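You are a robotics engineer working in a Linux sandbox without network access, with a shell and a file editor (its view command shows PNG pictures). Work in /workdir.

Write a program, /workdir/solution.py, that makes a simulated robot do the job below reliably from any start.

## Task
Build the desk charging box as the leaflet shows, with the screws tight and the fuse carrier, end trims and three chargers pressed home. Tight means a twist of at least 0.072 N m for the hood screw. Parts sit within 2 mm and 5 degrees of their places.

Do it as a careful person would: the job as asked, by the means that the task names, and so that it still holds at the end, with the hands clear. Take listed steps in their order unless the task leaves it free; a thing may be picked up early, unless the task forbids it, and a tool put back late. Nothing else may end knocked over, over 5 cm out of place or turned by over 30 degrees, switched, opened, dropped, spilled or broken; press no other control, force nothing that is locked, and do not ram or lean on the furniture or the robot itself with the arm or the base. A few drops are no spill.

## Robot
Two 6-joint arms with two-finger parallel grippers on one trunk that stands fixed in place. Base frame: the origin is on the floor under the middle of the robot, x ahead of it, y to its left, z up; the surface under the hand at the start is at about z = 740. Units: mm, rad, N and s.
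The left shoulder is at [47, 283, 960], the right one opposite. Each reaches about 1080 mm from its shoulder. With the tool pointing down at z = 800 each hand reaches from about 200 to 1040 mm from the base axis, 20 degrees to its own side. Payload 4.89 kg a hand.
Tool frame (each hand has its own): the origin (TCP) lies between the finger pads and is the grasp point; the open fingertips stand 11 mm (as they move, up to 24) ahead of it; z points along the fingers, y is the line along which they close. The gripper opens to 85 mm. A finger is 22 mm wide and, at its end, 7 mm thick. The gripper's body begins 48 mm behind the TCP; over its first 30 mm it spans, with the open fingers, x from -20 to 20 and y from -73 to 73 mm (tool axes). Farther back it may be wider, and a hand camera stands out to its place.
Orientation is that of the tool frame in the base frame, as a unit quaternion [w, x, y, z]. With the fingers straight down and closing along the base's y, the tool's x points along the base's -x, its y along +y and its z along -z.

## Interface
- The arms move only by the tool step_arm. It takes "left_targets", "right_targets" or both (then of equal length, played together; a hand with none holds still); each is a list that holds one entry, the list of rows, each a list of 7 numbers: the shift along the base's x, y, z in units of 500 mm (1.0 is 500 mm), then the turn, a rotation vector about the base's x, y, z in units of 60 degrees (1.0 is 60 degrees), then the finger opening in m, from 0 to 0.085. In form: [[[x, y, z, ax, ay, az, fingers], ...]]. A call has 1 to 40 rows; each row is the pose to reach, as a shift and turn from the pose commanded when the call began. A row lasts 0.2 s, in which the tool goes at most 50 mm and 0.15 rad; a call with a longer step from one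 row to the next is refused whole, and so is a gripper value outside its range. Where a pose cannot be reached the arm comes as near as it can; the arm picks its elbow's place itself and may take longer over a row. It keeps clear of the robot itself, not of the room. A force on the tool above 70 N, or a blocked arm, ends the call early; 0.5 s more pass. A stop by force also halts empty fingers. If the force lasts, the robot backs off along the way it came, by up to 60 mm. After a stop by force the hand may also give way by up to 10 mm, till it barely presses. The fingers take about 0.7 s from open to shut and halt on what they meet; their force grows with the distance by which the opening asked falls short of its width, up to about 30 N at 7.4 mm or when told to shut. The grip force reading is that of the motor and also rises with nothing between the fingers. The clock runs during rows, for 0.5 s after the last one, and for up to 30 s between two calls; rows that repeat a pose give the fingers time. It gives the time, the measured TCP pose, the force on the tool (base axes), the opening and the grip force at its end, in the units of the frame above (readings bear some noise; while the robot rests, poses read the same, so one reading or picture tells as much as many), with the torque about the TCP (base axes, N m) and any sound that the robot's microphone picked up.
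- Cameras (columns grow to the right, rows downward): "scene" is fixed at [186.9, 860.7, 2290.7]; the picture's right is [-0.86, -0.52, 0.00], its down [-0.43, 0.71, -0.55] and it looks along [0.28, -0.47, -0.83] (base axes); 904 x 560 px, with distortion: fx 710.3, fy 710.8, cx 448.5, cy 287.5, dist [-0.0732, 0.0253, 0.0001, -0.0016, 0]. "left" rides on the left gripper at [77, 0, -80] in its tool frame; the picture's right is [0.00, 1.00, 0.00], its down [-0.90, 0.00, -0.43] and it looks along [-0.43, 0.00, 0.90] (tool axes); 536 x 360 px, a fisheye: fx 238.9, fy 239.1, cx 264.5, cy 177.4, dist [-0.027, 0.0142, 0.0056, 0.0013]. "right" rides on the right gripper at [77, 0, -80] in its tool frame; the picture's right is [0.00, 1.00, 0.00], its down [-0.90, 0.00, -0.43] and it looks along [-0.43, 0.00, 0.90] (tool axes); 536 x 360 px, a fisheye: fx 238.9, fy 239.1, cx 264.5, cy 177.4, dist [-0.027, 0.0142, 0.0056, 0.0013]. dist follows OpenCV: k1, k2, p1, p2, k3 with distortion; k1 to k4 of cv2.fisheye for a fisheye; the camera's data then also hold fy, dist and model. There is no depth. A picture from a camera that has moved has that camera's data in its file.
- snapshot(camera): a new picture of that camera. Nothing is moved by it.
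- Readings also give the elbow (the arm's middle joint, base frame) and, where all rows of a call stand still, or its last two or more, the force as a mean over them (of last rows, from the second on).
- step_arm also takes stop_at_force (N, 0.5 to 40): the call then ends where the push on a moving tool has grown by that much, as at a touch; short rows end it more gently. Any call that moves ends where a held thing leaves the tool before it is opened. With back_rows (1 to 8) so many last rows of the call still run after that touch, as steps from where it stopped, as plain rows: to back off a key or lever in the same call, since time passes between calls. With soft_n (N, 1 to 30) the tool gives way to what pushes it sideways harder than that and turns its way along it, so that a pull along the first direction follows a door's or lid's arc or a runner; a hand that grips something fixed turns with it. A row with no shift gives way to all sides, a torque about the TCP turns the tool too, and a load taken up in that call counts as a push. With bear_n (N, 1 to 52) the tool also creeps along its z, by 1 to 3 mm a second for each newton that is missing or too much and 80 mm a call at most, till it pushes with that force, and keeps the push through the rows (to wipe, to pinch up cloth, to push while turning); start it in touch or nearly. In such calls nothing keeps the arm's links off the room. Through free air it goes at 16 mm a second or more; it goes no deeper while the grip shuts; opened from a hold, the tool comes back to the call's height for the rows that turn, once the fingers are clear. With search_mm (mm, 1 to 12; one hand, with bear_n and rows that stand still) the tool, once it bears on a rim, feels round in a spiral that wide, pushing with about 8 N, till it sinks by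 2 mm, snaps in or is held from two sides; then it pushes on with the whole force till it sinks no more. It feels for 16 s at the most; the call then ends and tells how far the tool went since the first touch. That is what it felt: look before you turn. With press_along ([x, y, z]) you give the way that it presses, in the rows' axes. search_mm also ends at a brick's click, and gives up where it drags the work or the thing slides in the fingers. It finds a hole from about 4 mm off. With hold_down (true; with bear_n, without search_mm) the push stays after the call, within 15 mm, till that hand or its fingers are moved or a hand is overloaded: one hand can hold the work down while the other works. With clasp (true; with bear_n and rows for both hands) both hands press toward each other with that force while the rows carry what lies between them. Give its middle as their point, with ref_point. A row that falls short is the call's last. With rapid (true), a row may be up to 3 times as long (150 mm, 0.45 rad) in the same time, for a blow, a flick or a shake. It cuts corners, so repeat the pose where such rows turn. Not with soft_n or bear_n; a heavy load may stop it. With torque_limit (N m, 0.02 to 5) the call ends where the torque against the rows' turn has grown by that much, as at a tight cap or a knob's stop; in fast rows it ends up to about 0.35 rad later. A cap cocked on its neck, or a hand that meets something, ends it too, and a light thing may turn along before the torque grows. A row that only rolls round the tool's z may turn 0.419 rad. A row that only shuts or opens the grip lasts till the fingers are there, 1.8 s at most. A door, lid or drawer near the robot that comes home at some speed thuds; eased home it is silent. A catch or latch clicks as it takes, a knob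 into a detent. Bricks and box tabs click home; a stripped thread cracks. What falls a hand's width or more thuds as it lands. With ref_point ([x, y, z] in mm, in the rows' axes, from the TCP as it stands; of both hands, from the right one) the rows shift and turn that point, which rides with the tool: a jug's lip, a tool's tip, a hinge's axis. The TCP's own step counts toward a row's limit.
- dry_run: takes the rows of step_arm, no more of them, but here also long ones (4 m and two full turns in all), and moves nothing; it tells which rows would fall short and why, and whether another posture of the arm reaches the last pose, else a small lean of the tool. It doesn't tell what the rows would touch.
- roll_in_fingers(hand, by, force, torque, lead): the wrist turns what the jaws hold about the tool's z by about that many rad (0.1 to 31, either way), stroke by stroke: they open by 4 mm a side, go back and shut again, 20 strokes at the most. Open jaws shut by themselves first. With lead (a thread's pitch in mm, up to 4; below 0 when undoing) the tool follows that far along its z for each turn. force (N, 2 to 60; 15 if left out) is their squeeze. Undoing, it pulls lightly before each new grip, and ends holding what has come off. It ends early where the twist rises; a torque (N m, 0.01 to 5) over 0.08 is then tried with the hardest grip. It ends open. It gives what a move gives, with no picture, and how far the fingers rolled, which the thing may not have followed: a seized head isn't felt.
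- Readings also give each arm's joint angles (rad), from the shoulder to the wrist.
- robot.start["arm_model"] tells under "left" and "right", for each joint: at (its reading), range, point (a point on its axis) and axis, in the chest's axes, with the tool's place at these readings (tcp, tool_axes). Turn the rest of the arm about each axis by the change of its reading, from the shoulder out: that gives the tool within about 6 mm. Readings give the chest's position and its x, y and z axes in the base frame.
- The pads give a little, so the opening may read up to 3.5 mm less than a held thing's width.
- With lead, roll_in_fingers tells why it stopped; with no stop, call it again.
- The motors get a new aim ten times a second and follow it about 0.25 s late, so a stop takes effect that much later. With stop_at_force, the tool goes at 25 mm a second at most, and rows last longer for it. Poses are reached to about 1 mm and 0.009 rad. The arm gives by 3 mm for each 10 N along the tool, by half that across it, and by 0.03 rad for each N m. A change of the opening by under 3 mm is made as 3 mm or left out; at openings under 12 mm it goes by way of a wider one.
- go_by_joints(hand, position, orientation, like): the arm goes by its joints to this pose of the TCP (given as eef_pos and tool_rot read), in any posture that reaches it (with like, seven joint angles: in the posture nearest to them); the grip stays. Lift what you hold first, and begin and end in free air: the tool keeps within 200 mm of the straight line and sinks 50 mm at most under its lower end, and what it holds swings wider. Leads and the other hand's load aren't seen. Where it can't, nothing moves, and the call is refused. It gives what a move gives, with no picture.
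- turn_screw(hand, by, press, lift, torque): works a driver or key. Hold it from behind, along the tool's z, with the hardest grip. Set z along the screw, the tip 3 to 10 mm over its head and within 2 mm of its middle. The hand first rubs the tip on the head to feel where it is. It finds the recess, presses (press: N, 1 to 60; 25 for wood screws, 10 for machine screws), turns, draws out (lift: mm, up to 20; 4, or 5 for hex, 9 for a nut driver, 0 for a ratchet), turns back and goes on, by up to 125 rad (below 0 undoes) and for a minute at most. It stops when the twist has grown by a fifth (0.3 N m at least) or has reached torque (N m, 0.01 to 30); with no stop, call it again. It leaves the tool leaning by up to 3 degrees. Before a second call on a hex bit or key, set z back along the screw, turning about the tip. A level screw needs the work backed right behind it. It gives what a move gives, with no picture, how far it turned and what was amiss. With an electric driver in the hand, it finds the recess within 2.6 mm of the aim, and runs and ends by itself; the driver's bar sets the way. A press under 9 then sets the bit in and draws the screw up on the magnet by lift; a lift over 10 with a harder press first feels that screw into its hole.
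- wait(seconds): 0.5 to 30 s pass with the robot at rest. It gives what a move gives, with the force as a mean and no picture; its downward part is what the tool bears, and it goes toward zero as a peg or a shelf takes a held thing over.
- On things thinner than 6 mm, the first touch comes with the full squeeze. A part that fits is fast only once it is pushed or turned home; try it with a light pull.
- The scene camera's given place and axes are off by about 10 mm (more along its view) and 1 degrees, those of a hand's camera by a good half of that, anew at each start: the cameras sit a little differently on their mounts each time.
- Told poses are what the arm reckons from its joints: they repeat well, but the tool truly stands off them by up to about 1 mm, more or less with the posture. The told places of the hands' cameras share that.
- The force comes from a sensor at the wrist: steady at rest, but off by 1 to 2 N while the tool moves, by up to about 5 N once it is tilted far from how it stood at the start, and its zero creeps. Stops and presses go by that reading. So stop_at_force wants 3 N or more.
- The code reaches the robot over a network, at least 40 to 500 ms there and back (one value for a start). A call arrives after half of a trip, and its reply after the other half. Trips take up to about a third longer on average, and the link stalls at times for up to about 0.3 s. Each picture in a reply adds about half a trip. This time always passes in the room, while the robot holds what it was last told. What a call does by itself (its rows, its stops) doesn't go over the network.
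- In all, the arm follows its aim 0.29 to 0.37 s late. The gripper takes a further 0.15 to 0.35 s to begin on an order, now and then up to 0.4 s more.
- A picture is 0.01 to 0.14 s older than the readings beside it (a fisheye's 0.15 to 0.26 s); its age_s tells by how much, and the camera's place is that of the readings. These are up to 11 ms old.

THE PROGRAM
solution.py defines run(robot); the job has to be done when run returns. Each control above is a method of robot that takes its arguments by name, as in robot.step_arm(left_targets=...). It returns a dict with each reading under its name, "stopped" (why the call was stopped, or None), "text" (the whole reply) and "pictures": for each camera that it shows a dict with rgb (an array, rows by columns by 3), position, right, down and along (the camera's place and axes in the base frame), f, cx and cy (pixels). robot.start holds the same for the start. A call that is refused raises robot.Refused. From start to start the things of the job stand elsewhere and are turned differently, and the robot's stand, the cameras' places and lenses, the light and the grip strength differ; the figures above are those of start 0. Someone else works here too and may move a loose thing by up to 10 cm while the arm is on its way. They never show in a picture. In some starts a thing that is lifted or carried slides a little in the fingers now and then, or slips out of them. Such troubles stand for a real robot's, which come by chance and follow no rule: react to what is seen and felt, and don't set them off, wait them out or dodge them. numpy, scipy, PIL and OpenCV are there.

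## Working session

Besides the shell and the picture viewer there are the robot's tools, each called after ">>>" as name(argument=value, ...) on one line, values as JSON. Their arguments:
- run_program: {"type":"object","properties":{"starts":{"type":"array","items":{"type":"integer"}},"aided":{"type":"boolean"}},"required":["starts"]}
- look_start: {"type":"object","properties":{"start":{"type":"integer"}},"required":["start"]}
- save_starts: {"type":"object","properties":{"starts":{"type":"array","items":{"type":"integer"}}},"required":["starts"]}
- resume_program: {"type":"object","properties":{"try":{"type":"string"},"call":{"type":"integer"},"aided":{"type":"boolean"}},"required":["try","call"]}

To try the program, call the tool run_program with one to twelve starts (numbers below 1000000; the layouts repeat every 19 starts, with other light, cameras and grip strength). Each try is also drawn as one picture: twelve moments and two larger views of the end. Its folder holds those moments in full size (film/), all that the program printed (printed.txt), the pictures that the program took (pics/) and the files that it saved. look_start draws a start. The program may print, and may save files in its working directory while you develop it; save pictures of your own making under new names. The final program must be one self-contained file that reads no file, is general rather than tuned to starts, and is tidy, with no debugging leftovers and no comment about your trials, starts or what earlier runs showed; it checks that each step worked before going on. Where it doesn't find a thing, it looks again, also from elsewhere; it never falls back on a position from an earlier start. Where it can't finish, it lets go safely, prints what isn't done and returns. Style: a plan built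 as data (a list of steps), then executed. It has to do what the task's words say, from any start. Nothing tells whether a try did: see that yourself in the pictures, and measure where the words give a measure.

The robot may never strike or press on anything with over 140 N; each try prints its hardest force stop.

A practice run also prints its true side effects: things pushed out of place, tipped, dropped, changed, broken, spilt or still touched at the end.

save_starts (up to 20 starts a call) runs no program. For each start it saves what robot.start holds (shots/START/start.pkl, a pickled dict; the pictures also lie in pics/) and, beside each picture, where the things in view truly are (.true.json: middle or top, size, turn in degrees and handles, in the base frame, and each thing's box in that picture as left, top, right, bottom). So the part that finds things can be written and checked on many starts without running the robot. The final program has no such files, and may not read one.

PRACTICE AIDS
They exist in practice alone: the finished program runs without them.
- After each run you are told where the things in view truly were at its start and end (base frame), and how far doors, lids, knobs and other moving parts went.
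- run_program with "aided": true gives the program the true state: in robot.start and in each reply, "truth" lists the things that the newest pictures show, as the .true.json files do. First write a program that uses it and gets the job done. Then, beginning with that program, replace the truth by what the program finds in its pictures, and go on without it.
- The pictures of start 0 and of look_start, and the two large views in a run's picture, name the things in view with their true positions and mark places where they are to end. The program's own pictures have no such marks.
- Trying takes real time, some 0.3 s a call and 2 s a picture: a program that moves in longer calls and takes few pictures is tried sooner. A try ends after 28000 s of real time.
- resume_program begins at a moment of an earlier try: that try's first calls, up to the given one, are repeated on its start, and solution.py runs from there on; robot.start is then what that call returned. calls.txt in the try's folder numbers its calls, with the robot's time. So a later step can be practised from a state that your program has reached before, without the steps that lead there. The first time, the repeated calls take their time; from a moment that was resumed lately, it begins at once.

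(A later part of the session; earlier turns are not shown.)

View /workdir/pics/a.png

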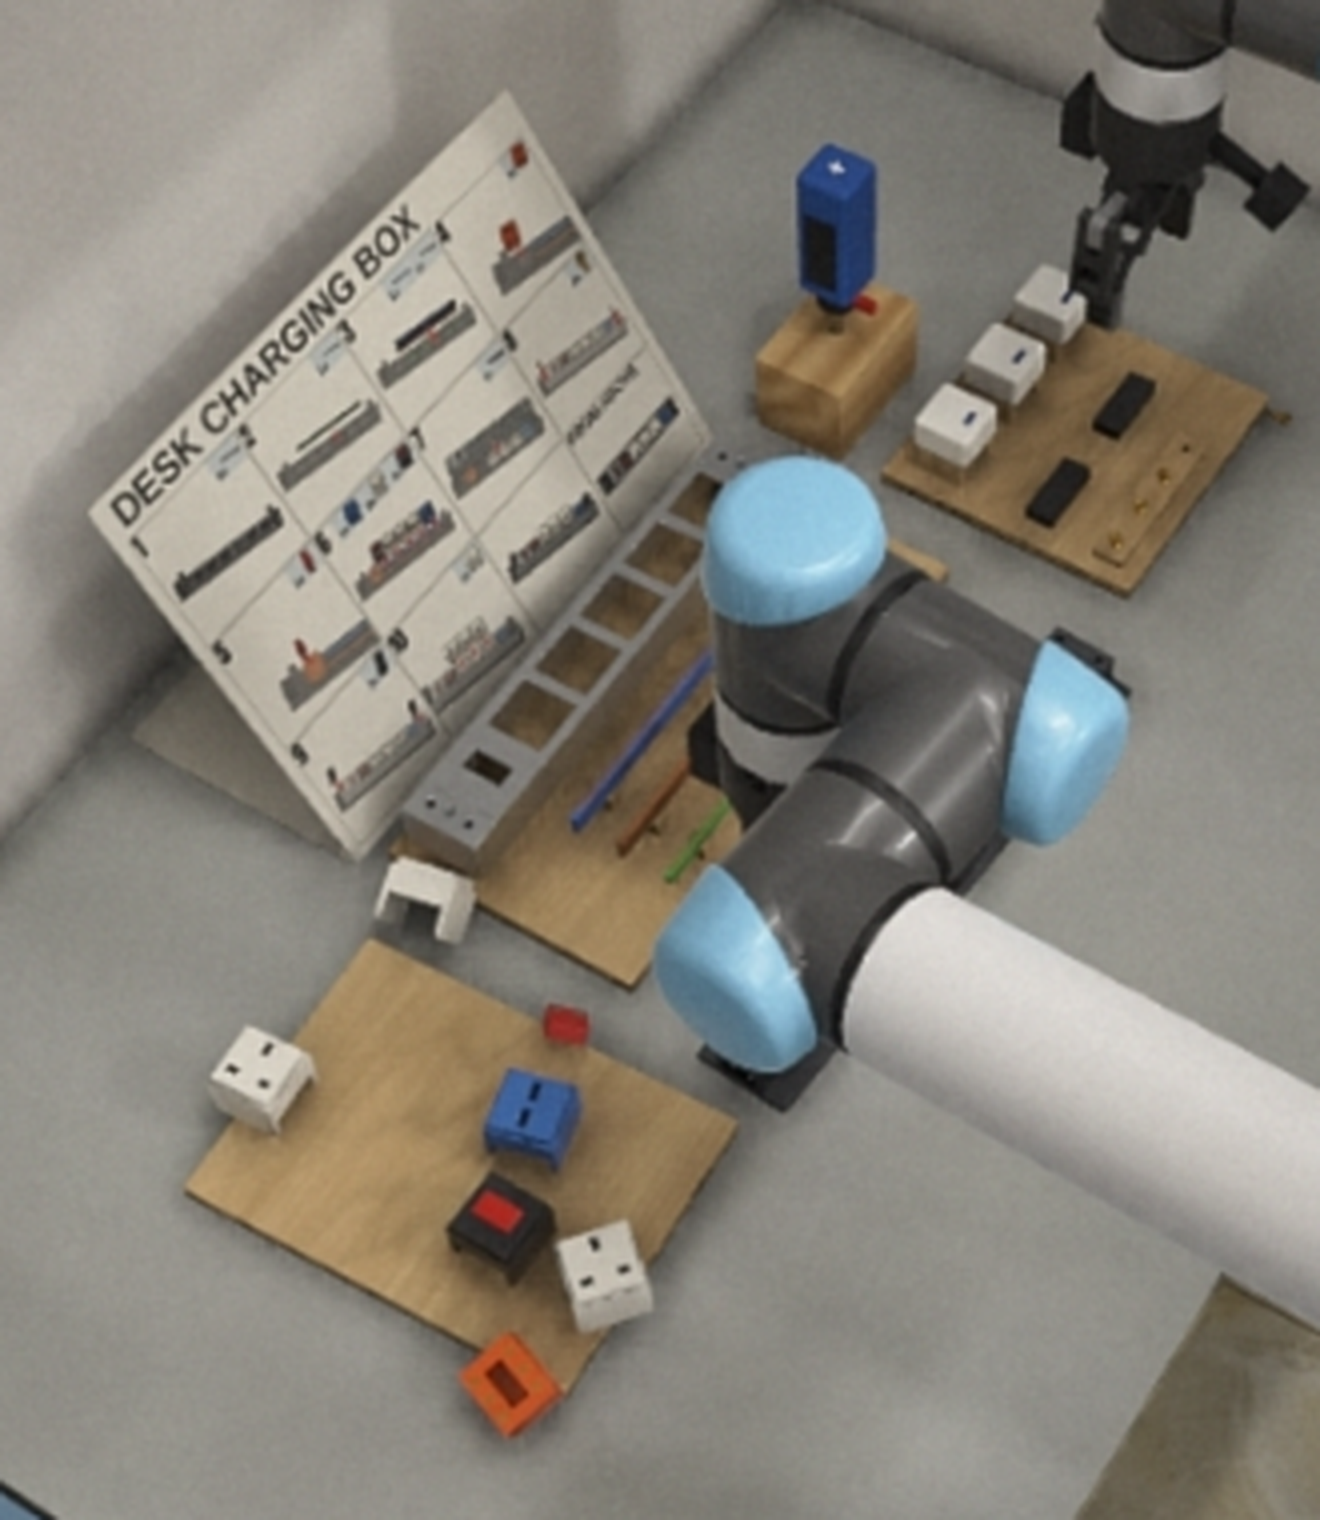

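```bash
cd /workdir; python3 -c "
from PIL import Image
for k in range(0,19,4):
    W=Image.new('RGB',(1808,1120))
    for i in range(4):
        if k+i<19:
            W.paste(Image.open(f'shots/{k+i}/pics/000_scene.png'),((i%2)*904,(i//2)*560))
    W.save(f'pics/sc{k}.png')
"
python3 - <<'E'
import json
for s in range(19):
    seen={}
    for c in ['scene','left','right']:
        for t in json.load(open(f'/workdir/shots/{s}/pics/000_{c}.true.json'))['things']:
            seen[(t['name'],tuple(t['centre']))]=t
    print('---',s)
    for k,t in sorted(seen.items()): print('  ',t['name'],t['centre'],t['size'],t['yaw'],t['tilt'],t['foot_top_z'], {kk:v for kk,v in t.items() if kk not in ('name','centre','size','yaw','tilt','foot_top_z','box')} or '')
E
```

```text
--- 0
   blue busbar [869.0, -15.0, 771.0] [253.0, 5.0, 18.0] -90.0 0 [762.0, 780.0] 
   brown busbar [833.0, -15.0, 771.0] [253.0, 5.0, 18.0] -90.0 0 [762.0, 780.0] 
   charging box foot [672.0, 4.0, 762.0] [392.0, 68.0, 44.0] -94.0 0 [740.0, 784.0] 
   cube charger [826.0, -295.0, 778.0] [43.0, 44.0, 48.0] -90.0 0 [754.0, 802.0] 
   end trim [746.0, -397.0, 758.0] [22.0, 56.0, 12.0] 0.0 0 [752.0, 764.0] 
   end trim [746.0, -302.0, 758.0] [22.0, 56.0, 12.0] 0.0 0 [752.0, 764.0] 
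   fuse block [685.0, 438.0, 761.0] [38.0, 45.0, 26.0] -110.0 22 [739.0, 783.0] 
   fuse carrier [797.0, 226.0, 756.0] [12.0, 26.0, 29.0] -87.0 56 [739.0, 773.0] 
   green busbar [797.0, -15.0, 767.0] [253.0, 5.0, 10.0] -90.0 0 [762.0, 772.0] 
   hood screw [651.0, -459.0, 743.0] [9.0, 9.0, 16.0] 125.0 78 [736.0, 751.0] 
   socket module [676.0, 358.0, 772.0] [45.0, 45.0, 41.0] -128.0 0 [752.0, 793.0] 
   socket module [918.0, 203.0, 768.0] [45.0, 45.0, 41.0] -79.0 63 [738.0, 797.0] 
   socket module [924.0, 361.0, 772.0] [45.0, 45.0, 41.0] -175.0 0 [752.0, 793.0] 
   switch module [744.0, 365.0, 774.0] [45.0, 45.0, 45.0] -91.0 0 [752.0, 797.0] 
   usb module [769.0, 297.0, 772.0] [45.0, 45.0, 41.0] 105.0 0 [752.0, 793.0] 
   window hood [933.0, -15.0, 775.0] [364.0, 58.0, 46.0] -90.0 0 [752.0, 798.0] 
--- 1
   blue busbar [769.0, -15.0, 771.0] [253.0, 5.0, 18.0] -90.0 0 [762.0, 780.0] 
   brown busbar [733.0, -15.0, 771.0] [253.0, 5.0, 18.0] -90.0 0 [762.0, 780.0] 
   charging box foot [600.0, -14.0, 762.0] [392.0, 68.0, 44.0] -92.0 0 [740.0, 784.0] 
   fuse block [729.0, 235.0, 765.0] [38.0, 45.0, 26.0] -178.0 0 [752.0, 778.0] 
   fuse carrier [562.0, 217.0, 754.0] [12.0, 26.0, 29.0] -102.0 133 [739.0, 768.0] 
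   green busbar [697.0, -15.0, 767.0] [253.0, 5.0, 10.0] -90.0 0 [762.0, 772.0] 
   hood screw [582.0, -486.0, 743.0] [9.0, 9.0, 16.0] -38.0 78 [736.0, 751.0] 
   hood screw [590.0, -314.0, 760.0] [9.0, 9.0, 16.0] -90.0 0 [752.0, 768.0] 
   hood screw [676.0, -339.0, 755.0] [9.0, 9.0, 16.0] -144.0 78 [748.0, 763.0] 
   hood screw [680.0, -294.0, 755.0] [9.0, 9.0, 16.0] 54.0 78 [748.0, 763.0] 
   socket module [564.0, 315.0, 766.0] [45.0, 45.0, 41.0] -86.0 17 [740.0, 792.0] 
   socket module [801.0, 438.0, 766.0] [45.0, 45.0, 41.0] 144.0 17 [740.0, 792.0] 
   socket module [811.0, 349.0, 772.0] [45.0, 45.0, 41.0] 52.0 0 [752.0, 793.0] 
   switch module [707.0, 418.0, 774.0] [45.0, 45.0, 45.0] 36.0 0 [752.0, 797.0] 
   usb module [644.0, 294.0, 772.0] [45.0, 45.0, 41.0] -95.0 0 [752.0, 793.0] 
   window hood [833.0, -15.0, 775.0] [364.0, 58.0, 46.0] -90.0 0 [752.0, 798.0] 
--- 2
   blue busbar [819.0, 35.0, 771.0] [253.0, 5.0, 18.0] -90.0 0 [762.0, 780.0] 
   brown busbar [783.0, 35.0, 771.0] [253.0, 5.0, 18.0] -90.0 0 [762.0, 780.0] 
   charging box foot [562.0, 67.0, 762.0] [392.0, 68.0, 44.0] 109.0 0 [740.0, 784.0] 
   cube charger [777.0, -242.0, 778.0] [43.0, 44.0, 48.0] -90.0 0 [754.0, 802.0] 
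   end trim [697.0, -345.0, 758.0] [22.0, 56.0, 12.0] 0.0 0 [752.0, 764.0] 
   end trim [701.0, -227.0, 758.0] [22.0, 56.0, 12.0] -132.0 0 [752.0, 764.0] 
   fuse block [823.0, 474.0, 765.0] [38.0, 45.0, 26.0] -43.0 0 [752.0, 778.0] 
   fuse carrier [689.0, 302.0, 758.0] [12.0, 26.0, 29.0] 82.0 90 [752.0, 764.0] 
   green busbar [747.0, 35.0, 767.0] [253.0, 5.0, 10.0] -90.0 0 [762.0, 772.0] 
   hood screw [629.0, -385.0, 756.0] [9.0, 9.0, 16.0] 113.0 77 [749.0, 762.0] 
   socket module [676.0, 503.0, 766.0] [45.0, 45.0, 41.0] 136.0 17 [740.0, 792.0] 
   socket module [810.0, 366.0, 772.0] [45.0, 45.0, 41.0] 85.0 0 [752.0, 793.0] 
   socket module [831.0, 255.0, 766.0] [45.0, 45.0, 41.0] -98.0 74 [739.0, 794.0] 
   switch module [664.0, 402.0, 774.0] [45.0, 45.0, 45.0] -67.0 0 [752.0, 797.0] 
   usb module [745.0, 330.0, 772.0] [45.0, 45.0, 41.0] -90.0 0 [752.0, 793.0] 
   window hood [883.0, 35.0, 775.0] [364.0, 58.0, 46.0] -90.0 0 [752.0, 798.0] 
--- 3
   blue busbar [819.0, -65.0, 771.0] [253.0, 5.0, 18.0] -90.0 0 [762.0, 780.0] 
   brown busbar [783.0, -65.0, 771.0] [253.0, 5.0, 18.0] -90.0 0 [762.0, 780.0] 
   charging box foot [537.0, -34.0, 762.0] [392.0, 68.0, 44.0] 105.0 0 [740.0, 784.0] 
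   cube charger [777.0, -342.0, 778.0] [43.0, 44.0, 48.0] -90.0 0 [754.0, 802.0] 
   end trim [697.0, -445.0, 758.0] [22.0, 56.0, 12.0] 0.0 0 [752.0, 764.0] 
   end trim [697.0, -350.0, 758.0] [22.0, 56.0, 12.0] 0.0 0 [752.0, 764.0] 
   fuse block [676.0, 294.0, 765.0] [38.0, 45.0, 26.0] 43.0 0 [752.0, 778.0] 
   fuse carrier [604.0, 204.0, 753.0] [12.0, 26.0, 29.0] -180.0 112 [739.0, 767.0] 
   green busbar [747.0, -65.0, 767.0] [253.0, 5.0, 10.0] -90.0 0 [762.0, 772.0] 
   hood screw [640.0, -398.0, 760.0] [9.0, 9.0, 16.0] -90.0 0 [752.0, 768.0] 
   socket module [845.0, 215.0, 772.0] [45.0, 45.0, 41.0] -90.0 0 [752.0, 793.0] 
   socket module [856.0, 295.0, 772.0] [45.0, 45.0, 41.0] 163.0 0 [752.0, 793.0] 
   socket module [882.0, 388.0, 766.0] [45.0, 45.0, 41.0] 131.0 17 [740.0, 792.0] 
   switch module [650.0, 414.0, 763.0] [45.0, 45.0, 45.0] -85.0 0 [740.0, 785.0] 
   usb module [710.0, 201.0, 772.0] [45.0, 45.0, 41.0] 57.0 0 [752.0, 793.0] 
   window hood [883.0, -65.0, 775.0] [364.0, 58.0, 46.0] -90.0 0 [752.0, 798.0] 
--- 4
   blue busbar [859.0, -75.0, 771.0] [253.0, 5.0, 18.0] -92.0 0 [762.0, 780.0] 
   brown busbar [823.0, -73.0, 771.0] [253.0, 5.0, 18.0] -92.0 0 [762.0, 780.0] 
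   charging box foot [597.0, -97.0, 762.0] [392.0, 68.0, 44.0] -116.0 0 [740.0, 784.0] 
   end trim [747.0, -445.0, 758.0] [22.0, 56.0, 12.0] 0.0 0 [752.0, 764.0] 
   end trim [747.0, -350.0, 758.0] [22.0, 56.0, 12.0] 0.0 0 [752.0, 764.0] 
   fuse block [665.0, 319.0, 765.0] [38.0, 45.0, 26.0] -31.0 0 [752.0, 778.0] 
   fuse carrier [655.0, 139.0, 746.0] [12.0, 26.0, 29.0] 10.0 90 [740.0, 752.0] 
   green busbar [787.0, -72.0, 767.0] [253.0, 5.0, 10.0] -92.0 0 [762.0, 772.0] 
   hood screw [653.0, -388.0, 743.0] [9.0, 9.0, 16.0] 105.0 78 [736.0, 751.0] 
   hood screw [689.0, -464.0, 755.0] [9.0, 9.0, 16.0] -101.0 78 [748.0, 763.0] 
   socket module [892.0, 171.0, 766.0] [45.0, 45.0, 41.0] -179.0 17 [740.0, 792.0] 
   socket module [893.0, 281.0, 772.0] [45.0, 45.0, 41.0] -90.0 0 [752.0, 793.0] 
   socket module [920.0, 349.0, 772.0] [45.0, 45.0, 41.0] 28.0 0 [752.0, 793.0] 
   switch module [799.0, 303.0, 774.0] [45.0, 45.0, 45.0] -54.0 0 [752.0, 797.0] 
   usb module [763.0, 213.0, 772.0] [45.0, 45.0, 41.0] 140.0 0 [752.0, 793.0] 
   window hood [923.0, -77.0, 775.0] [364.0, 58.0, 46.0] -92.0 0 [752.0, 798.0] 
--- 5
   blue busbar [769.0, 85.0, 771.0] [253.0, 5.0, 18.0] -90.0 0 [762.0, 780.0] 
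   brown busbar [733.0, 85.0, 771.0] [253.0, 5.0, 18.0] -90.0 0 [762.0, 780.0] 
   charging box foot [526.0, 99.0, 762.0] [392.0, 68.0, 44.0] 73.0 0 [740.0, 784.0] 
   fuse block [584.0, 521.0, 765.0] [38.0, 45.0, 26.0] -133.0 0 [752.0, 778.0] 
   fuse carrier [673.0, 336.0, 758.0] [12.0, 26.0, 29.0] -91.0 90 [752.0, 764.0] 
   green busbar [697.0, 85.0, 767.0] [253.0, 5.0, 10.0] -90.0 0 [762.0, 772.0] 
   hood screw [558.0, -381.0, 743.0] [9.0, 9.0, 16.0] -89.0 78 [736.0, 751.0] 
   hood screw [590.0, -248.0, 760.0] [9.0, 9.0, 16.0] -90.0 0 [752.0, 768.0] 
   hood screw [590.0, -214.0, 760.0] [9.0, 9.0, 16.0] -90.0 0 [752.0, 768.0] 
   hood screw [590.0, -180.0, 760.0] [9.0, 9.0, 16.0] -90.0 0 [752.0, 768.0] 
   socket module [620.0, 445.0, 772.0] [45.0, 45.0, 41.0] -90.0 0 [752.0, 793.0] 
   socket module [795.0, 430.0, 772.0] [45.0, 45.0, 41.0] -90.0 0 [752.0, 793.0] 
   socket module [795.0, 495.0, 772.0] [45.0, 45.0, 41.0] -90.0 0 [752.0, 793.0] 
   switch module [842.0, 322.0, 768.0] [45.0, 45.0, 45.0] -119.0 17 [740.0, 796.0] 
   usb module [695.0, 380.0, 772.0] [45.0, 45.0, 41.0] -90.0 0 [752.0, 793.0] 
   window hood [833.0, 85.0, 775.0] [364.0, 58.0, 46.0] -90.0 0 [752.0, 798.0] 
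--- 6
   blue busbar [769.0, -15.0, 771.0] [253.0, 5.0, 18.0] -90.0 0 [762.0, 780.0] 
   brown busbar [733.0, -15.0, 771.0] [253.0, 5.0, 18.0] -90.0 0 [762.0, 780.0] 
   charging box foot [557.0, -35.0, 762.0] [392.0, 68.0, 44.0] -85.0 0 [740.0, 784.0] 
   cube charger [727.0, -292.0, 778.0] [43.0, 44.0, 48.0] -90.0 0 [754.0, 802.0] 
   end trim [647.0, -395.0, 758.0] [22.0, 56.0, 12.0] 0.0 0 [752.0, 764.0] 
   end trim [647.0, -300.0, 758.0] [22.0, 56.0, 12.0] 0.0 0 [752.0, 764.0] 
   fuse block [584.0, 356.0, 765.0] [38.0, 45.0, 26.0] -36.0 0 [752.0, 778.0] 
   fuse carrier [695.0, 206.0, 746.0] [12.0, 26.0, 29.0] 103.0 90 [740.0, 752.0] 
   green busbar [697.0, -15.0, 767.0] [253.0, 5.0, 10.0] -90.0 0 [762.0, 772.0] 
   hood screw [594.0, -459.0, 755.0] [9.0, 9.0, 16.0] 114.0 78 [748.0, 763.0] 
   socket module [795.0, 265.0, 772.0] [45.0, 45.0, 41.0] -90.0 0 [752.0, 793.0] 
   socket module [795.0, 330.0, 772.0] [45.0, 45.0, 41.0] -90.0 0 [752.0, 793.0] 
   socket module [811.0, 419.0, 772.0] [45.0, 45.0, 41.0] 44.0 0 [752.0, 793.0] 
   switch module [706.0, 433.0, 768.0] [45.0, 45.0, 45.0] -154.0 17 [740.0, 796.0] 
   usb module [702.0, 293.0, 772.0] [45.0, 45.0, 41.0] 99.0 0 [752.0, 793.0] 
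   window hood [833.0, -15.0, 775.0] [364.0, 58.0, 46.0] -90.0 0 [752.0, 798.0] 
--- 7
   blue busbar [819.0, -65.0, 771.0] [253.0, 5.0, 18.0] -90.0 0 [762.0, 780.0] 
   brown busbar [783.0, -65.0, 771.0] [253.0, 5.0, 18.0] -90.0 0 [762.0, 780.0] 
   charging box foot [551.0, -59.0, 762.0] [392.0, 68.0, 44.0] 84.0 0 [740.0, 784.0] 
   end trim [697.0, -350.0, 758.0] [22.0, 56.0, 12.0] 0.0 0 [752.0, 764.0] 
   fuse block [670.0, 269.0, 765.0] [38.0, 45.0, 26.0] 32.0 0 [752.0, 778.0] 
   fuse carrier [697.0, 210.0, 758.0] [12.0, 26.0, 29.0] 41.0 90 [752.0, 764.0] 
   green busbar [747.0, -65.0, 767.0] [253.0, 5.0, 10.0] -90.0 0 [762.0, 772.0] 
   hood screw [640.0, -364.0, 760.0] [9.0, 9.0, 16.0] -90.0 0 [752.0, 768.0] 
   hood screw [640.0, -330.0, 760.0] [9.0, 9.0, 16.0] -90.0 0 [752.0, 768.0] 
   hood screw [737.0, -511.0, 756.0] [9.0, 9.0, 16.0] 16.0 77 [749.0, 762.0] 
   socket module [848.0, 285.0, 772.0] [45.0, 45.0, 41.0] -87.0 0 [752.0, 793.0] 
   socket module [852.0, 220.0, 772.0] [45.0, 45.0, 41.0] -87.0 0 [752.0, 793.0] 
   socket module [864.0, 369.0, 772.0] [45.0, 45.0, 41.0] -78.0 0 [752.0, 793.0] 
   switch module [727.0, 359.0, 774.0] [45.0, 45.0, 45.0] 163.0 0 [752.0, 797.0] 
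   usb module [664.0, 121.0, 761.0] [45.0, 45.0, 41.0] 118.0 0 [740.0, 781.0] 
   window hood [883.0, -65.0, 775.0] [364.0, 58.0, 46.0] -90.0 0 [752.0, 798.0] 
--- 8
   blue busbar [769.0, 85.0, 771.0] [253.0, 5.0, 18.0] -90.0 0 [762.0, 780.0] 
   brown busbar [733.0, 85.0, 771.0] [253.0, 5.0, 18.0] -90.0 0 [762.0, 780.0] 
   charging box foot [520.0, 78.0, 762.0] [392.0, 68.0, 44.0] -62.0 0 [740.0, 784.0] 
   fuse block [626.0, 488.0, 765.0] [38.0, 45.0, 26.0] -15.0 0 [752.0, 778.0] 
   fuse carrier [611.0, 307.0, 746.0] [12.0, 26.0, 29.0] -120.0 90 [740.0, 752.0] 
   green busbar [697.0, 85.0, 767.0] [253.0, 5.0, 10.0] -90.0 0 [762.0, 772.0] 
   hood screw [557.0, -201.0, 748.0] [9.0, 9.0, 16.0] -126.0 180 [740.0, 756.0] 
   hood screw [590.0, -248.0, 760.0] [9.0, 9.0, 16.0] -90.0 0 [752.0, 768.0] 
   hood screw [595.0, -341.0, 756.0] [9.0, 9.0, 16.0] 160.0 77 [749.0, 762.0] 
   hood screw [751.0, -137.0, 743.0] [9.0, 9.0, 16.0] 87.0 78 [736.0, 751.0] 
   socket module [760.0, 299.0, 767.0] [45.0, 45.0, 41.0] -90.0 64 [738.0, 797.0] 
   socket module [795.0, 495.0, 772.0] [45.0, 45.0, 41.0] -90.0 0 [752.0, 793.0] 
   socket module [845.0, 431.0, 766.0] [45.0, 45.0, 41.0] -70.0 17 [740.0, 792.0] 
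   switch module [728.0, 494.0, 774.0] [45.0, 45.0, 45.0] 130.0 0 [752.0, 797.0] 
   usb module [576.0, 396.0, 772.0] [45.0, 45.0, 41.0] -26.0 0 [752.0, 793.0] 
   window hood [833.0, 85.0, 775.0] [364.0, 58.0, 46.0] -90.0 0 [752.0, 798.0] 
--- 9
   blue busbar [819.0, -65.0, 771.0] [253.0, 5.0, 18.0] -90.0 0 [762.0, 780.0] 
   brown busbar [783.0, -65.0, 771.0] [253.0, 5.0, 18.0] -90.0 0 [762.0, 780.0] 
   charging box foot [623.0, -61.0, 762.0] [392.0, 68.0, 44.0] -90.0 0 [740.0, 784.0] 
   fuse block [813.0, 292.0, 765.0] [38.0, 45.0, 26.0] -18.0 0 [752.0, 778.0] 
   fuse carrier [669.0, 160.0, 746.0] [12.0, 26.0, 29.0] 60.0 90 [740.0, 752.0] 
   green busbar [747.0, -65.0, 767.0] [253.0, 5.0, 10.0] -90.0 0 [762.0, 772.0] 
   hood screw [597.0, -520.0, 743.0] [9.0, 9.0, 16.0] -160.0 78 [736.0, 751.0] 
   hood screw [604.0, -323.0, 743.0] [9.0, 9.0, 16.0] 178.0 78 [736.0, 751.0] 
   hood screw [640.0, -398.0, 760.0] [9.0, 9.0, 16.0] -90.0 0 [752.0, 768.0] 
   hood screw [640.0, -330.0, 760.0] [9.0, 9.0, 16.0] -90.0 0 [752.0, 768.0] 
   socket module [766.0, 210.0, 772.0] [45.0, 45.0, 41.0] -57.0 0 [752.0, 793.0] 
   socket module [775.0, 389.0, 766.0] [45.0, 45.0, 41.0] 150.0 17 [740.0, 792.0] 
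   socket module [845.0, 180.0, 772.0] [45.0, 45.0, 41.0] -73.0 0 [752.0, 793.0] 
   switch module [711.0, 315.0, 774.0] [45.0, 45.0, 45.0] 3.0 0 [752.0, 797.0] 
   usb module [606.0, 198.0, 766.0] [45.0, 45.0, 41.0] 46.0 17 [740.0, 792.0] 
   window hood [873.0, -83.0, 775.0] [364.0, 58.0, 46.0] 90.0 0 [752.0, 798.0] 
--- 10
   blue busbar [919.0, 85.0, 771.0] [253.0, 5.0, 18.0] -90.0 0 [762.0, 780.0] 
   brown busbar [883.0, 85.0, 771.0] [253.0, 5.0, 18.0] -90.0 0 [762.0, 780.0] 
   charging box foot [668.0, 98.0, 762.0] [392.0, 68.0, 44.0] 125.0 0 [740.0, 784.0] 
   end trim [797.0, -200.0, 758.0] [22.0, 56.0, 12.0] 0.0 0 [752.0, 764.0] 
   end trim [811.0, -315.0, 758.0] [22.0, 56.0, 12.0] -49.0 0 [752.0, 764.0] 
   fuse block [877.0, 358.0, 765.0] [38.0, 45.0, 26.0] 79.0 0 [752.0, 778.0] 
   fuse carrier [730.0, 340.0, 758.0] [12.0, 26.0, 29.0] -79.0 90 [752.0, 764.0] 
   green busbar [847.0, 85.0, 767.0] [253.0, 5.0, 10.0] -90.0 0 [762.0, 772.0] 
   hood screw [767.0, -233.0, 756.0] [9.0, 9.0, 16.0] -169.0 77 [749.0, 762.0] 
   hood screw [828.0, -209.0, 756.0] [9.0, 9.0, 16.0] -155.0 77 [749.0, 762.0] 
   socket module [937.0, 448.0, 772.0] [45.0, 45.0, 41.0] -85.0 0 [752.0, 793.0] 
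   socket module [949.0, 355.0, 772.0] [45.0, 45.0, 41.0] 122.0 0 [752.0, 793.0] 
   socket module [949.0, 529.0, 772.0] [45.0, 45.0, 41.0] 121.0 0 [752.0, 793.0] 
   switch module [835.0, 504.0, 774.0] [45.0, 45.0, 45.0] -13.0 0 [752.0, 797.0] 
   usb module [744.0, 393.0, 772.0] [45.0, 45.0, 41.0] 44.0 0 [752.0, 793.0] 
   window hood [983.0, 85.0, 775.0] [364.0, 58.0, 46.0] -90.0 0 [752.0, 798.0] 
--- 11
   blue busbar [769.0, -65.0, 771.0] [253.0, 5.0, 18.0] -90.0 0 [762.0, 780.0] 
   brown busbar [733.0, -65.0, 771.0] [253.0, 5.0, 18.0] -90.0 0 [762.0, 780.0] 
   charging box foot [541.0, -56.0, 762.0] [392.0, 68.0, 44.0] 118.0 0 [740.0, 784.0] 
   end trim [632.0, -353.0, 758.0] [22.0, 56.0, 12.0] 10.0 0 [752.0, 764.0] 
   end trim [649.0, -447.0, 758.0] [22.0, 56.0, 12.0] 10.0 0 [752.0, 764.0] 
   fuse block [670.0, 296.0, 765.0] [38.0, 45.0, 26.0] -23.0 0 [752.0, 778.0] 
   fuse carrier [615.0, 205.0, 758.0] [12.0, 26.0, 29.0] -74.0 90 [752.0, 764.0] 
   green busbar [697.0, -65.0, 767.0] [253.0, 5.0, 10.0] -90.0 0 [762.0, 772.0] 
   hood screw [585.0, -410.0, 760.0] [9.0, 9.0, 16.0] -80.0 0 [752.0, 768.0] 
   hood screw [589.0, -496.0, 755.0] [9.0, 9.0, 16.0] -99.0 78 [748.0, 763.0] 
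   socket module [567.0, 318.0, 772.0] [45.0, 45.0, 41.0] -43.0 0 [752.0, 793.0] 
   socket module [819.0, 395.0, 766.0] [45.0, 45.0, 41.0] -41.0 17 [740.0, 792.0] 
   socket module [878.0, 292.0, 762.0] [45.0, 45.0, 41.0] 178.0 90 [740.0, 785.0] 
   switch module [706.0, 407.0, 768.0] [45.0, 45.0, 45.0] -101.0 19 [739.0, 797.0] 
   usb module [677.0, 224.0, 772.0] [45.0, 45.0, 41.0] 35.0 0 [752.0, 793.0] 
   window hood [824.0, 42.0, 775.0] [364.0, 58.0, 46.0] -88.0 0 [752.0, 798.0] 
--- 12
   blue busbar [769.0, -15.0, 771.0] [253.0, 5.0, 18.0] -90.0 0 [762.0, 780.0] 
   brown busbar [733.0, -15.0, 771.0] [253.0, 5.0, 18.0] -90.0 0 [762.0, 780.0] 
   charging box foot [556.0, -13.0, 762.0] [392.0, 68.0, 44.0] 76.0 0 [740.0, 784.0] 
   end trim [658.0, -276.0, 758.0] [22.0, 56.0, 12.0] 157.0 0 [752.0, 764.0] 
   fuse block [575.0, 418.0, 765.0] [38.0, 45.0, 26.0] 2.0 0 [752.0, 778.0] 
   fuse carrier [558.0, 244.0, 758.0] [12.0, 26.0, 29.0] -116.0 90 [752.0, 764.0] 
   green busbar [697.0, -15.0, 767.0] [253.0, 5.0, 10.0] -90.0 0 [762.0, 772.0] 
   hood screw [590.0, -348.0, 760.0] [9.0, 9.0, 16.0] -90.0 0 [752.0, 768.0] 
   hood screw [619.0, -277.0, 756.0] [9.0, 9.0, 16.0] 72.0 77 [749.0, 762.0] 
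   hood screw [772.0, -240.0, 743.0] [9.0, 9.0, 16.0] 153.0 78 [736.0, 751.0] 
   socket module [721.0, 276.0, 772.0] [45.0, 45.0, 41.0] -15.0 0 [752.0, 793.0] 
   socket module [782.0, 249.0, 772.0] [45.0, 45.0, 41.0] -95.0 0 [752.0, 793.0] 
   socket module [796.0, 403.0, 772.0] [45.0, 45.0, 41.0] -59.0 0 [752.0, 793.0] 
   switch module [678.0, 399.0, 774.0] [45.0, 45.0, 45.0] 83.0 0 [752.0, 797.0] 
   usb module [643.0, 243.0, 772.0] [45.0, 45.0, 41.0] 17.0 0 [752.0, 793.0] 
   window hood [833.0, -15.0, 775.0] [364.0, 58.0, 46.0] -90.0 0 [752.0, 798.0] 
--- 13
   blue busbar [869.0, -65.0, 771.0] [253.0, 5.0, 18.0] -90.0 0 [762.0, 780.0] 
   brown busbar [833.0, -65.0, 771.0] [253.0, 5.0, 18.0] -90.0 0 [762.0, 780.0] 
   charging box foot [590.0, -44.0, 762.0] [392.0, 68.0, 44.0] 99.0 0 [740.0, 784.0] 
   end trim [744.0, -338.0, 758.0] [22.0, 56.0, 12.0] -97.0 0 [752.0, 764.0] 
   fuse block [654.0, 304.0, 761.0] [38.0, 45.0, 26.0] -173.0 31 [739.0, 783.0] 
   fuse carrier [691.0, 156.0, 746.0] [12.0, 26.0, 29.0] 38.0 90 [740.0, 752.0] 
   green busbar [797.0, -65.0, 767.0] [253.0, 5.0, 10.0] -90.0 0 [762.0, 772.0] 
   hood screw [690.0, -398.0, 760.0] [9.0, 9.0, 16.0] -90.0 0 [752.0, 768.0] 
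   hood screw [690.0, -364.0, 760.0] [9.0, 9.0, 16.0] -90.0 0 [752.0, 768.0] 
   hood screw [690.0, -330.0, 760.0] [9.0, 9.0, 16.0] -90.0 0 [752.0, 768.0] 
   socket module [706.0, 390.0, 766.0] [45.0, 45.0, 41.0] -128.0 17 [740.0, 792.0] 
   socket module [792.0, 260.0, 772.0] [45.0, 45.0, 41.0] 125.0 0 [752.0, 793.0] 
   socket module [900.0, 185.0, 772.0] [45.0, 45.0, 41.0] -61.0 0 [752.0, 793.0] 
   switch module [866.0, 268.0, 774.0] [45.0, 45.0, 45.0] -18.0 0 [752.0, 797.0] 
   usb module [746.0, 98.0, 760.0] [45.0, 45.0, 41.0] 91.0 180 [740.0, 781.0] 
   window hood [933.0, -65.0, 775.0] [364.0, 58.0, 46.0] -90.0 0 [752.0, 798.0] 
--- 14
   blue busbar [819.0, 35.0, 771.0] [253.0, 5.0, 18.0] -90.0 0 [762.0, 780.0] 
   brown busbar [783.0, 35.0, 771.0] [253.0, 5.0, 18.0] -90.0 0 [762.0, 780.0] 
   charging box foot [659.0, 15.0, 762.0] [392.0, 68.0, 44.0] -89.0 0 [740.0, 784.0] 
   fuse block [743.0, 437.0, 765.0] [38.0, 45.0, 26.0] -108.0 0 [752.0, 778.0] 
   fuse carrier [720.0, 351.0, 758.0] [12.0, 26.0, 29.0] -38.0 90 [752.0, 764.0] 
   green busbar [747.0, 35.0, 767.0] [253.0, 5.0, 10.0] -90.0 0 [762.0, 772.0] 
   hood screw [639.0, -386.0, 756.0] [9.0, 9.0, 16.0] -6.0 77 [749.0, 762.0] 
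   hood screw [640.0, -298.0, 760.0] [9.0, 9.0, 16.0] -90.0 0 [752.0, 768.0] 
   hood screw [640.0, -230.0, 760.0] [9.0, 9.0, 16.0] -90.0 0 [752.0, 768.0] 
   hood screw [737.0, -263.0, 756.0] [9.0, 9.0, 16.0] 97.0 77 [749.0, 762.0] 
   socket module [848.0, 250.0, 769.0] [45.0, 45.0, 41.0] 75.0 48 [739.0, 799.0] 
   socket module [881.0, 375.0, 772.0] [45.0, 45.0, 41.0] 3.0 0 [752.0, 793.0] 
   socket module [900.0, 455.0, 766.0] [45.0, 45.0, 41.0] 153.0 17 [740.0, 792.0] 
   switch module [805.0, 348.0, 774.0] [45.0, 45.0, 45.0] -160.0 0 [752.0, 797.0] 
   usb module [713.0, 294.0, 772.0] [45.0, 45.0, 41.0] -147.0 0 [752.0, 793.0] 
   window hood [883.0, 35.0, 775.0] [364.0, 58.0, 46.0] -90.0 0 [752.0, 798.0] 
--- 15
   blue busbar [819.0, -115.0, 771.0] [253.0, 5.0, 18.0] -90.0 0 [762.0, 780.0] 
   brown busbar [783.0, -115.0, 771.0] [253.0, 5.0, 18.0] -90.0 0 [762.0, 780.0] 
   charging box foot [549.0, -78.0, 762.0] [392.0, 68.0, 44.0] -45.0 0 [740.0, 784.0] 
   end trim [697.0, -400.0, 758.0] [22.0, 56.0, 12.0] 0.0 0 [752.0, 764.0] 
   fuse block [585.0, 275.0, 759.0] [38.0, 45.0, 26.0] 9.0 90 [740.0, 778.0] 
   fuse carrier [616.0, 186.0, 758.0] [12.0, 26.0, 29.0] 177.0 90 [752.0, 764.0] 
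   green busbar [747.0, -115.0, 767.0] [253.0, 5.0, 10.0] -90.0 0 [762.0, 772.0] 
   hood screw [640.0, -448.0, 760.0] [9.0, 9.0, 16.0] -90.0 0 [752.0, 768.0] 
   hood screw [640.0, -414.0, 760.0] [9.0, 9.0, 16.0] -90.0 0 [752.0, 768.0] 
   hood screw [640.0, -380.0, 760.0] [9.0, 9.0, 16.0] -90.0 0 [752.0, 768.0] 
   socket module [676.0, 257.0, 772.0] [45.0, 45.0, 41.0] -6.0 0 [752.0, 793.0] 
   socket module [842.0, 216.0, 772.0] [45.0, 45.0, 41.0] -94.0 0 [752.0, 793.0] 
   socket module [847.0, 281.0, 772.0] [45.0, 45.0, 41.0] -94.0 0 [752.0, 793.0] 
   switch module [734.0, 317.0, 774.0] [45.0, 45.0, 45.0] 105.0 0 [752.0, 797.0] 
   usb module [746.0, 153.0, 772.0] [45.0, 45.0, 41.0] 66.0 0 [752.0, 793.0] 
   window hood [883.0, -115.0, 775.0] [364.0, 58.0, 46.0] -90.0 0 [752.0, 798.0] 
--- 16
   blue busbar [863.0, 77.0, 771.0] [253.0, 5.0, 18.0] -89.0 0 [762.0, 780.0] 
   brown busbar [827.0, 76.0, 771.0] [253.0, 5.0, 18.0] -89.0 0 [762.0, 780.0] 
   charging box foot [627.0, 120.0, 762.0] [392.0, 68.0, 44.0] -110.0 0 [740.0, 784.0] 
   cube charger [827.0, -260.0, 778.0] [43.0, 44.0, 48.0] -90.0 0 [754.0, 802.0] 
   cube charger [827.0, -192.0, 778.0] [43.0, 44.0, 48.0] -90.0 0 [754.0, 802.0] 
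   end trim [747.0, -295.0, 758.0] [22.0, 56.0, 12.0] 0.0 0 [752.0, 764.0] 
   end trim [747.0, -200.0, 758.0] [22.0, 56.0, 12.0] 0.0 0 [752.0, 764.0] 
   fuse block [691.0, 547.0, 760.0] [38.0, 45.0, 26.0] -53.0 17 [739.0, 781.0] 
   fuse carrier [677.0, 371.0, 758.0] [12.0, 26.0, 29.0] -154.0 90 [752.0, 764.0] 
   green busbar [791.0, 76.0, 767.0] [253.0, 5.0, 10.0] -89.0 0 [762.0, 772.0] 
   socket module [830.0, 452.0, 772.0] [45.0, 45.0, 41.0] -179.0 0 [752.0, 793.0] 
   socket module [895.0, 365.0, 772.0] [45.0, 45.0, 41.0] -90.0 0 [752.0, 793.0] 
   socket module [895.0, 495.0, 772.0] [45.0, 45.0, 41.0] -90.0 0 [752.0, 793.0] 
   switch module [807.0, 592.0, 766.0] [45.0, 45.0, 45.0] 100.0 116 [736.0, 796.0] 
   usb module [795.0, 380.0, 772.0] [45.0, 45.0, 41.0] -90.0 0 [752.0, 793.0] 
   window hood [927.0, 78.0, 775.0] [364.0, 58.0, 46.0] -89.0 0 [752.0, 798.0] 
--- 17
   blue busbar [869.0, 35.0, 771.0] [253.0, 5.0, 18.0] -90.0 0 [762.0, 780.0] 
   brown busbar [833.0, 35.0, 771.0] [253.0, 5.0, 18.0] -90.0 0 [762.0, 780.0] 
   charging box foot [678.0, 42.0, 762.0] [392.0, 68.0, 44.0] -75.0 0 [740.0, 784.0] 
   fuse block [900.0, 348.0, 765.0] [38.0, 45.0, 26.0] 50.0 0 [752.0, 778.0] 
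   fuse carrier [690.0, 353.0, 758.0] [12.0, 26.0, 29.0] -45.0 90 [752.0, 764.0] 
   green busbar [797.0, 35.0, 767.0] [253.0, 5.0, 10.0] -90.0 0 [762.0, 772.0] 
   hood screw [690.0, -264.0, 760.0] [9.0, 9.0, 16.0] -90.0 0 [752.0, 768.0] 
   hood screw [692.0, -400.0, 756.0] [9.0, 9.0, 16.0] -54.0 77 [749.0, 762.0] 
   hood screw [753.0, -298.0, 756.0] [9.0, 9.0, 16.0] 165.0 77 [749.0, 762.0] 
   hood screw [784.0, -260.0, 756.0] [9.0, 9.0, 16.0] 148.0 77 [749.0, 762.0] 
   socket module [728.0, 513.0, 762.0] [45.0, 45.0, 41.0] 95.0 90 [740.0, 785.0] 
   socket module [848.0, 483.0, 766.0] [45.0, 45.0, 41.0] 18.0 17 [740.0, 792.0] 
   socket module [939.0, 488.0, 766.0] [45.0, 45.0, 41.0] 128.0 17 [740.0, 792.0] 
   switch module [813.0, 400.0, 774.0] [45.0, 45.0, 45.0] 46.0 0 [752.0, 797.0] 
   usb module [751.0, 297.0, 772.0] [45.0, 45.0, 41.0] 93.0 0 [752.0, 793.0] 
   window hood [935.0, 93.0, 775.0] [364.0, 58.0, 46.0] 92.0 0 [752.0, 798.0] 
--- 18
   blue busbar [865.0, -4.0, 771.0] [253.0, 5.0, 18.0] -90.0 0 [762.0, 780.0] 
   brown busbar [829.0, -4.0, 771.0] [253.0, 5.0, 18.0] -90.0 0 [762.0, 780.0] 
   charging box foot [591.0, -36.0, 762.0] [392.0, 68.0, 44.0] -95.0 0 [740.0, 784.0] 
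   cube charger [827.0, -292.0, 778.0] [43.0, 44.0, 48.0] -90.0 0 [754.0, 802.0] 
   end trim [723.0, -407.0, 758.0] [22.0, 56.0, 12.0] 95.0 0 [752.0, 764.0] 
   end trim [731.0, -279.0, 758.0] [22.0, 56.0, 12.0] -177.0 0 [752.0, 764.0] 
   fuse block [707.0, 443.0, 761.0] [38.0, 45.0, 26.0] 114.0 22 [739.0, 782.0] 
   fuse carrier [796.0, 225.0, 753.0] [12.0, 26.0, 29.0] -88.0 90 [740.0, 766.0] 
   green busbar [793.0, -5.0, 767.0] [253.0, 5.0, 10.0] -90.0 0 [762.0, 772.0] 
   hood screw [690.0, -348.0, 760.0] [9.0, 9.0, 16.0] -90.0 0 [752.0, 768.0] 
   socket module [666.0, 323.0, 766.0] [45.0, 45.0, 41.0] 72.0 17 [740.0, 792.0] 
   socket module [921.0, 271.0, 772.0] [45.0, 45.0, 41.0] 1.0 0 [752.0, 793.0] 
   socket module [947.0, 360.0, 766.0] [45.0, 45.0, 41.0] -121.0 17 [740.0, 792.0] 
   switch module [792.0, 317.0, 774.0] [45.0, 45.0, 45.0] -37.0 0 [752.0, 797.0] 
   usb module [702.0, 236.0, 772.0] [45.0, 45.0, 41.0] -84.0 0 [752.0, 793.0] 
   window hood [929.0, -4.0, 775.0] [364.0, 58.0, 46.0] -90.0 0 [752.0, 798.0] 
```

View /workdir/pics/sc0.png

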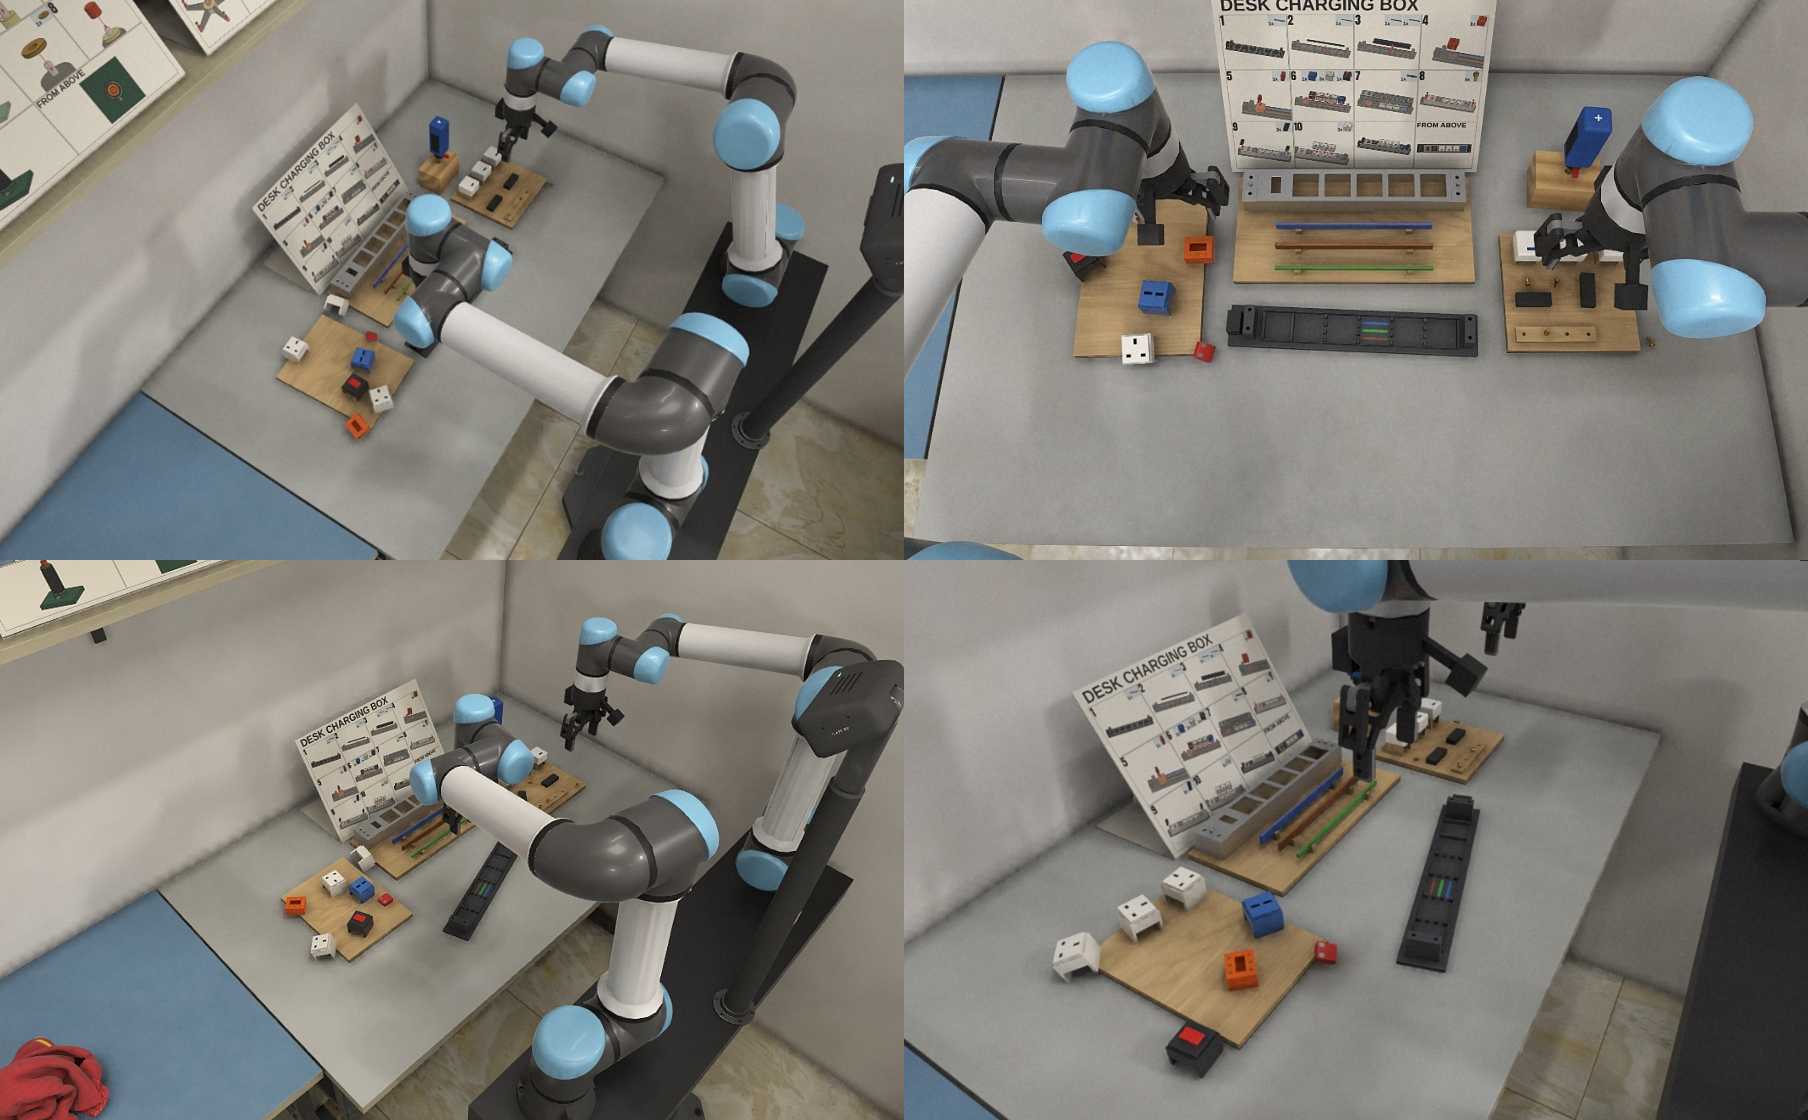

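>>> look_start(start=1)

```text
time: 0.0
left_eef_pos: [692.0, 215.7, 985.4]
left_tool_rot: [0.001, 0.0, 1.0, 0.0]
left_wrist_force: [0.0, 0.0, 0.0]
left_wrist_torque: [0.0, 0.0, 0.0]
left_gripper_width: 85.1
left_grasp_force: 0.0
left_joint angles: [0.11, 0.429, 0.0, 1.45, 1.881, 1.571, 0.11]
left_elbow: [234.9, 394.1, 1345.9]
right_eef_pos: [587.2, -286.3, 1072.7]
right_tool_rot: [0.001, 0.0, 1.0, 0.0]
right_wrist_force: [0.0, 0.0, 0.0]
right_wrist_torque: [0.0, 0.0, 0.0]
right_gripper_width: 85.1
right_grasp_force: 0.1
right_joint angles: [0.0, 0.096, 0.0, 1.649, 1.747, 1.571, 0.0]
right_elbow: [101.0, -413.1, 1383.1]
chest position: [-0.0, 0.2, 959.9]
chest axes: [[1.0, 0.0, 0.0], [0.0, 1.0, 0.0], [0.0, 0.0, 1.0]]
pictures: runs/002_start1/pics/000_scene.png, runs/002_start1/pics/000_right.png, runs/002_start1/pics/000_left.png
```

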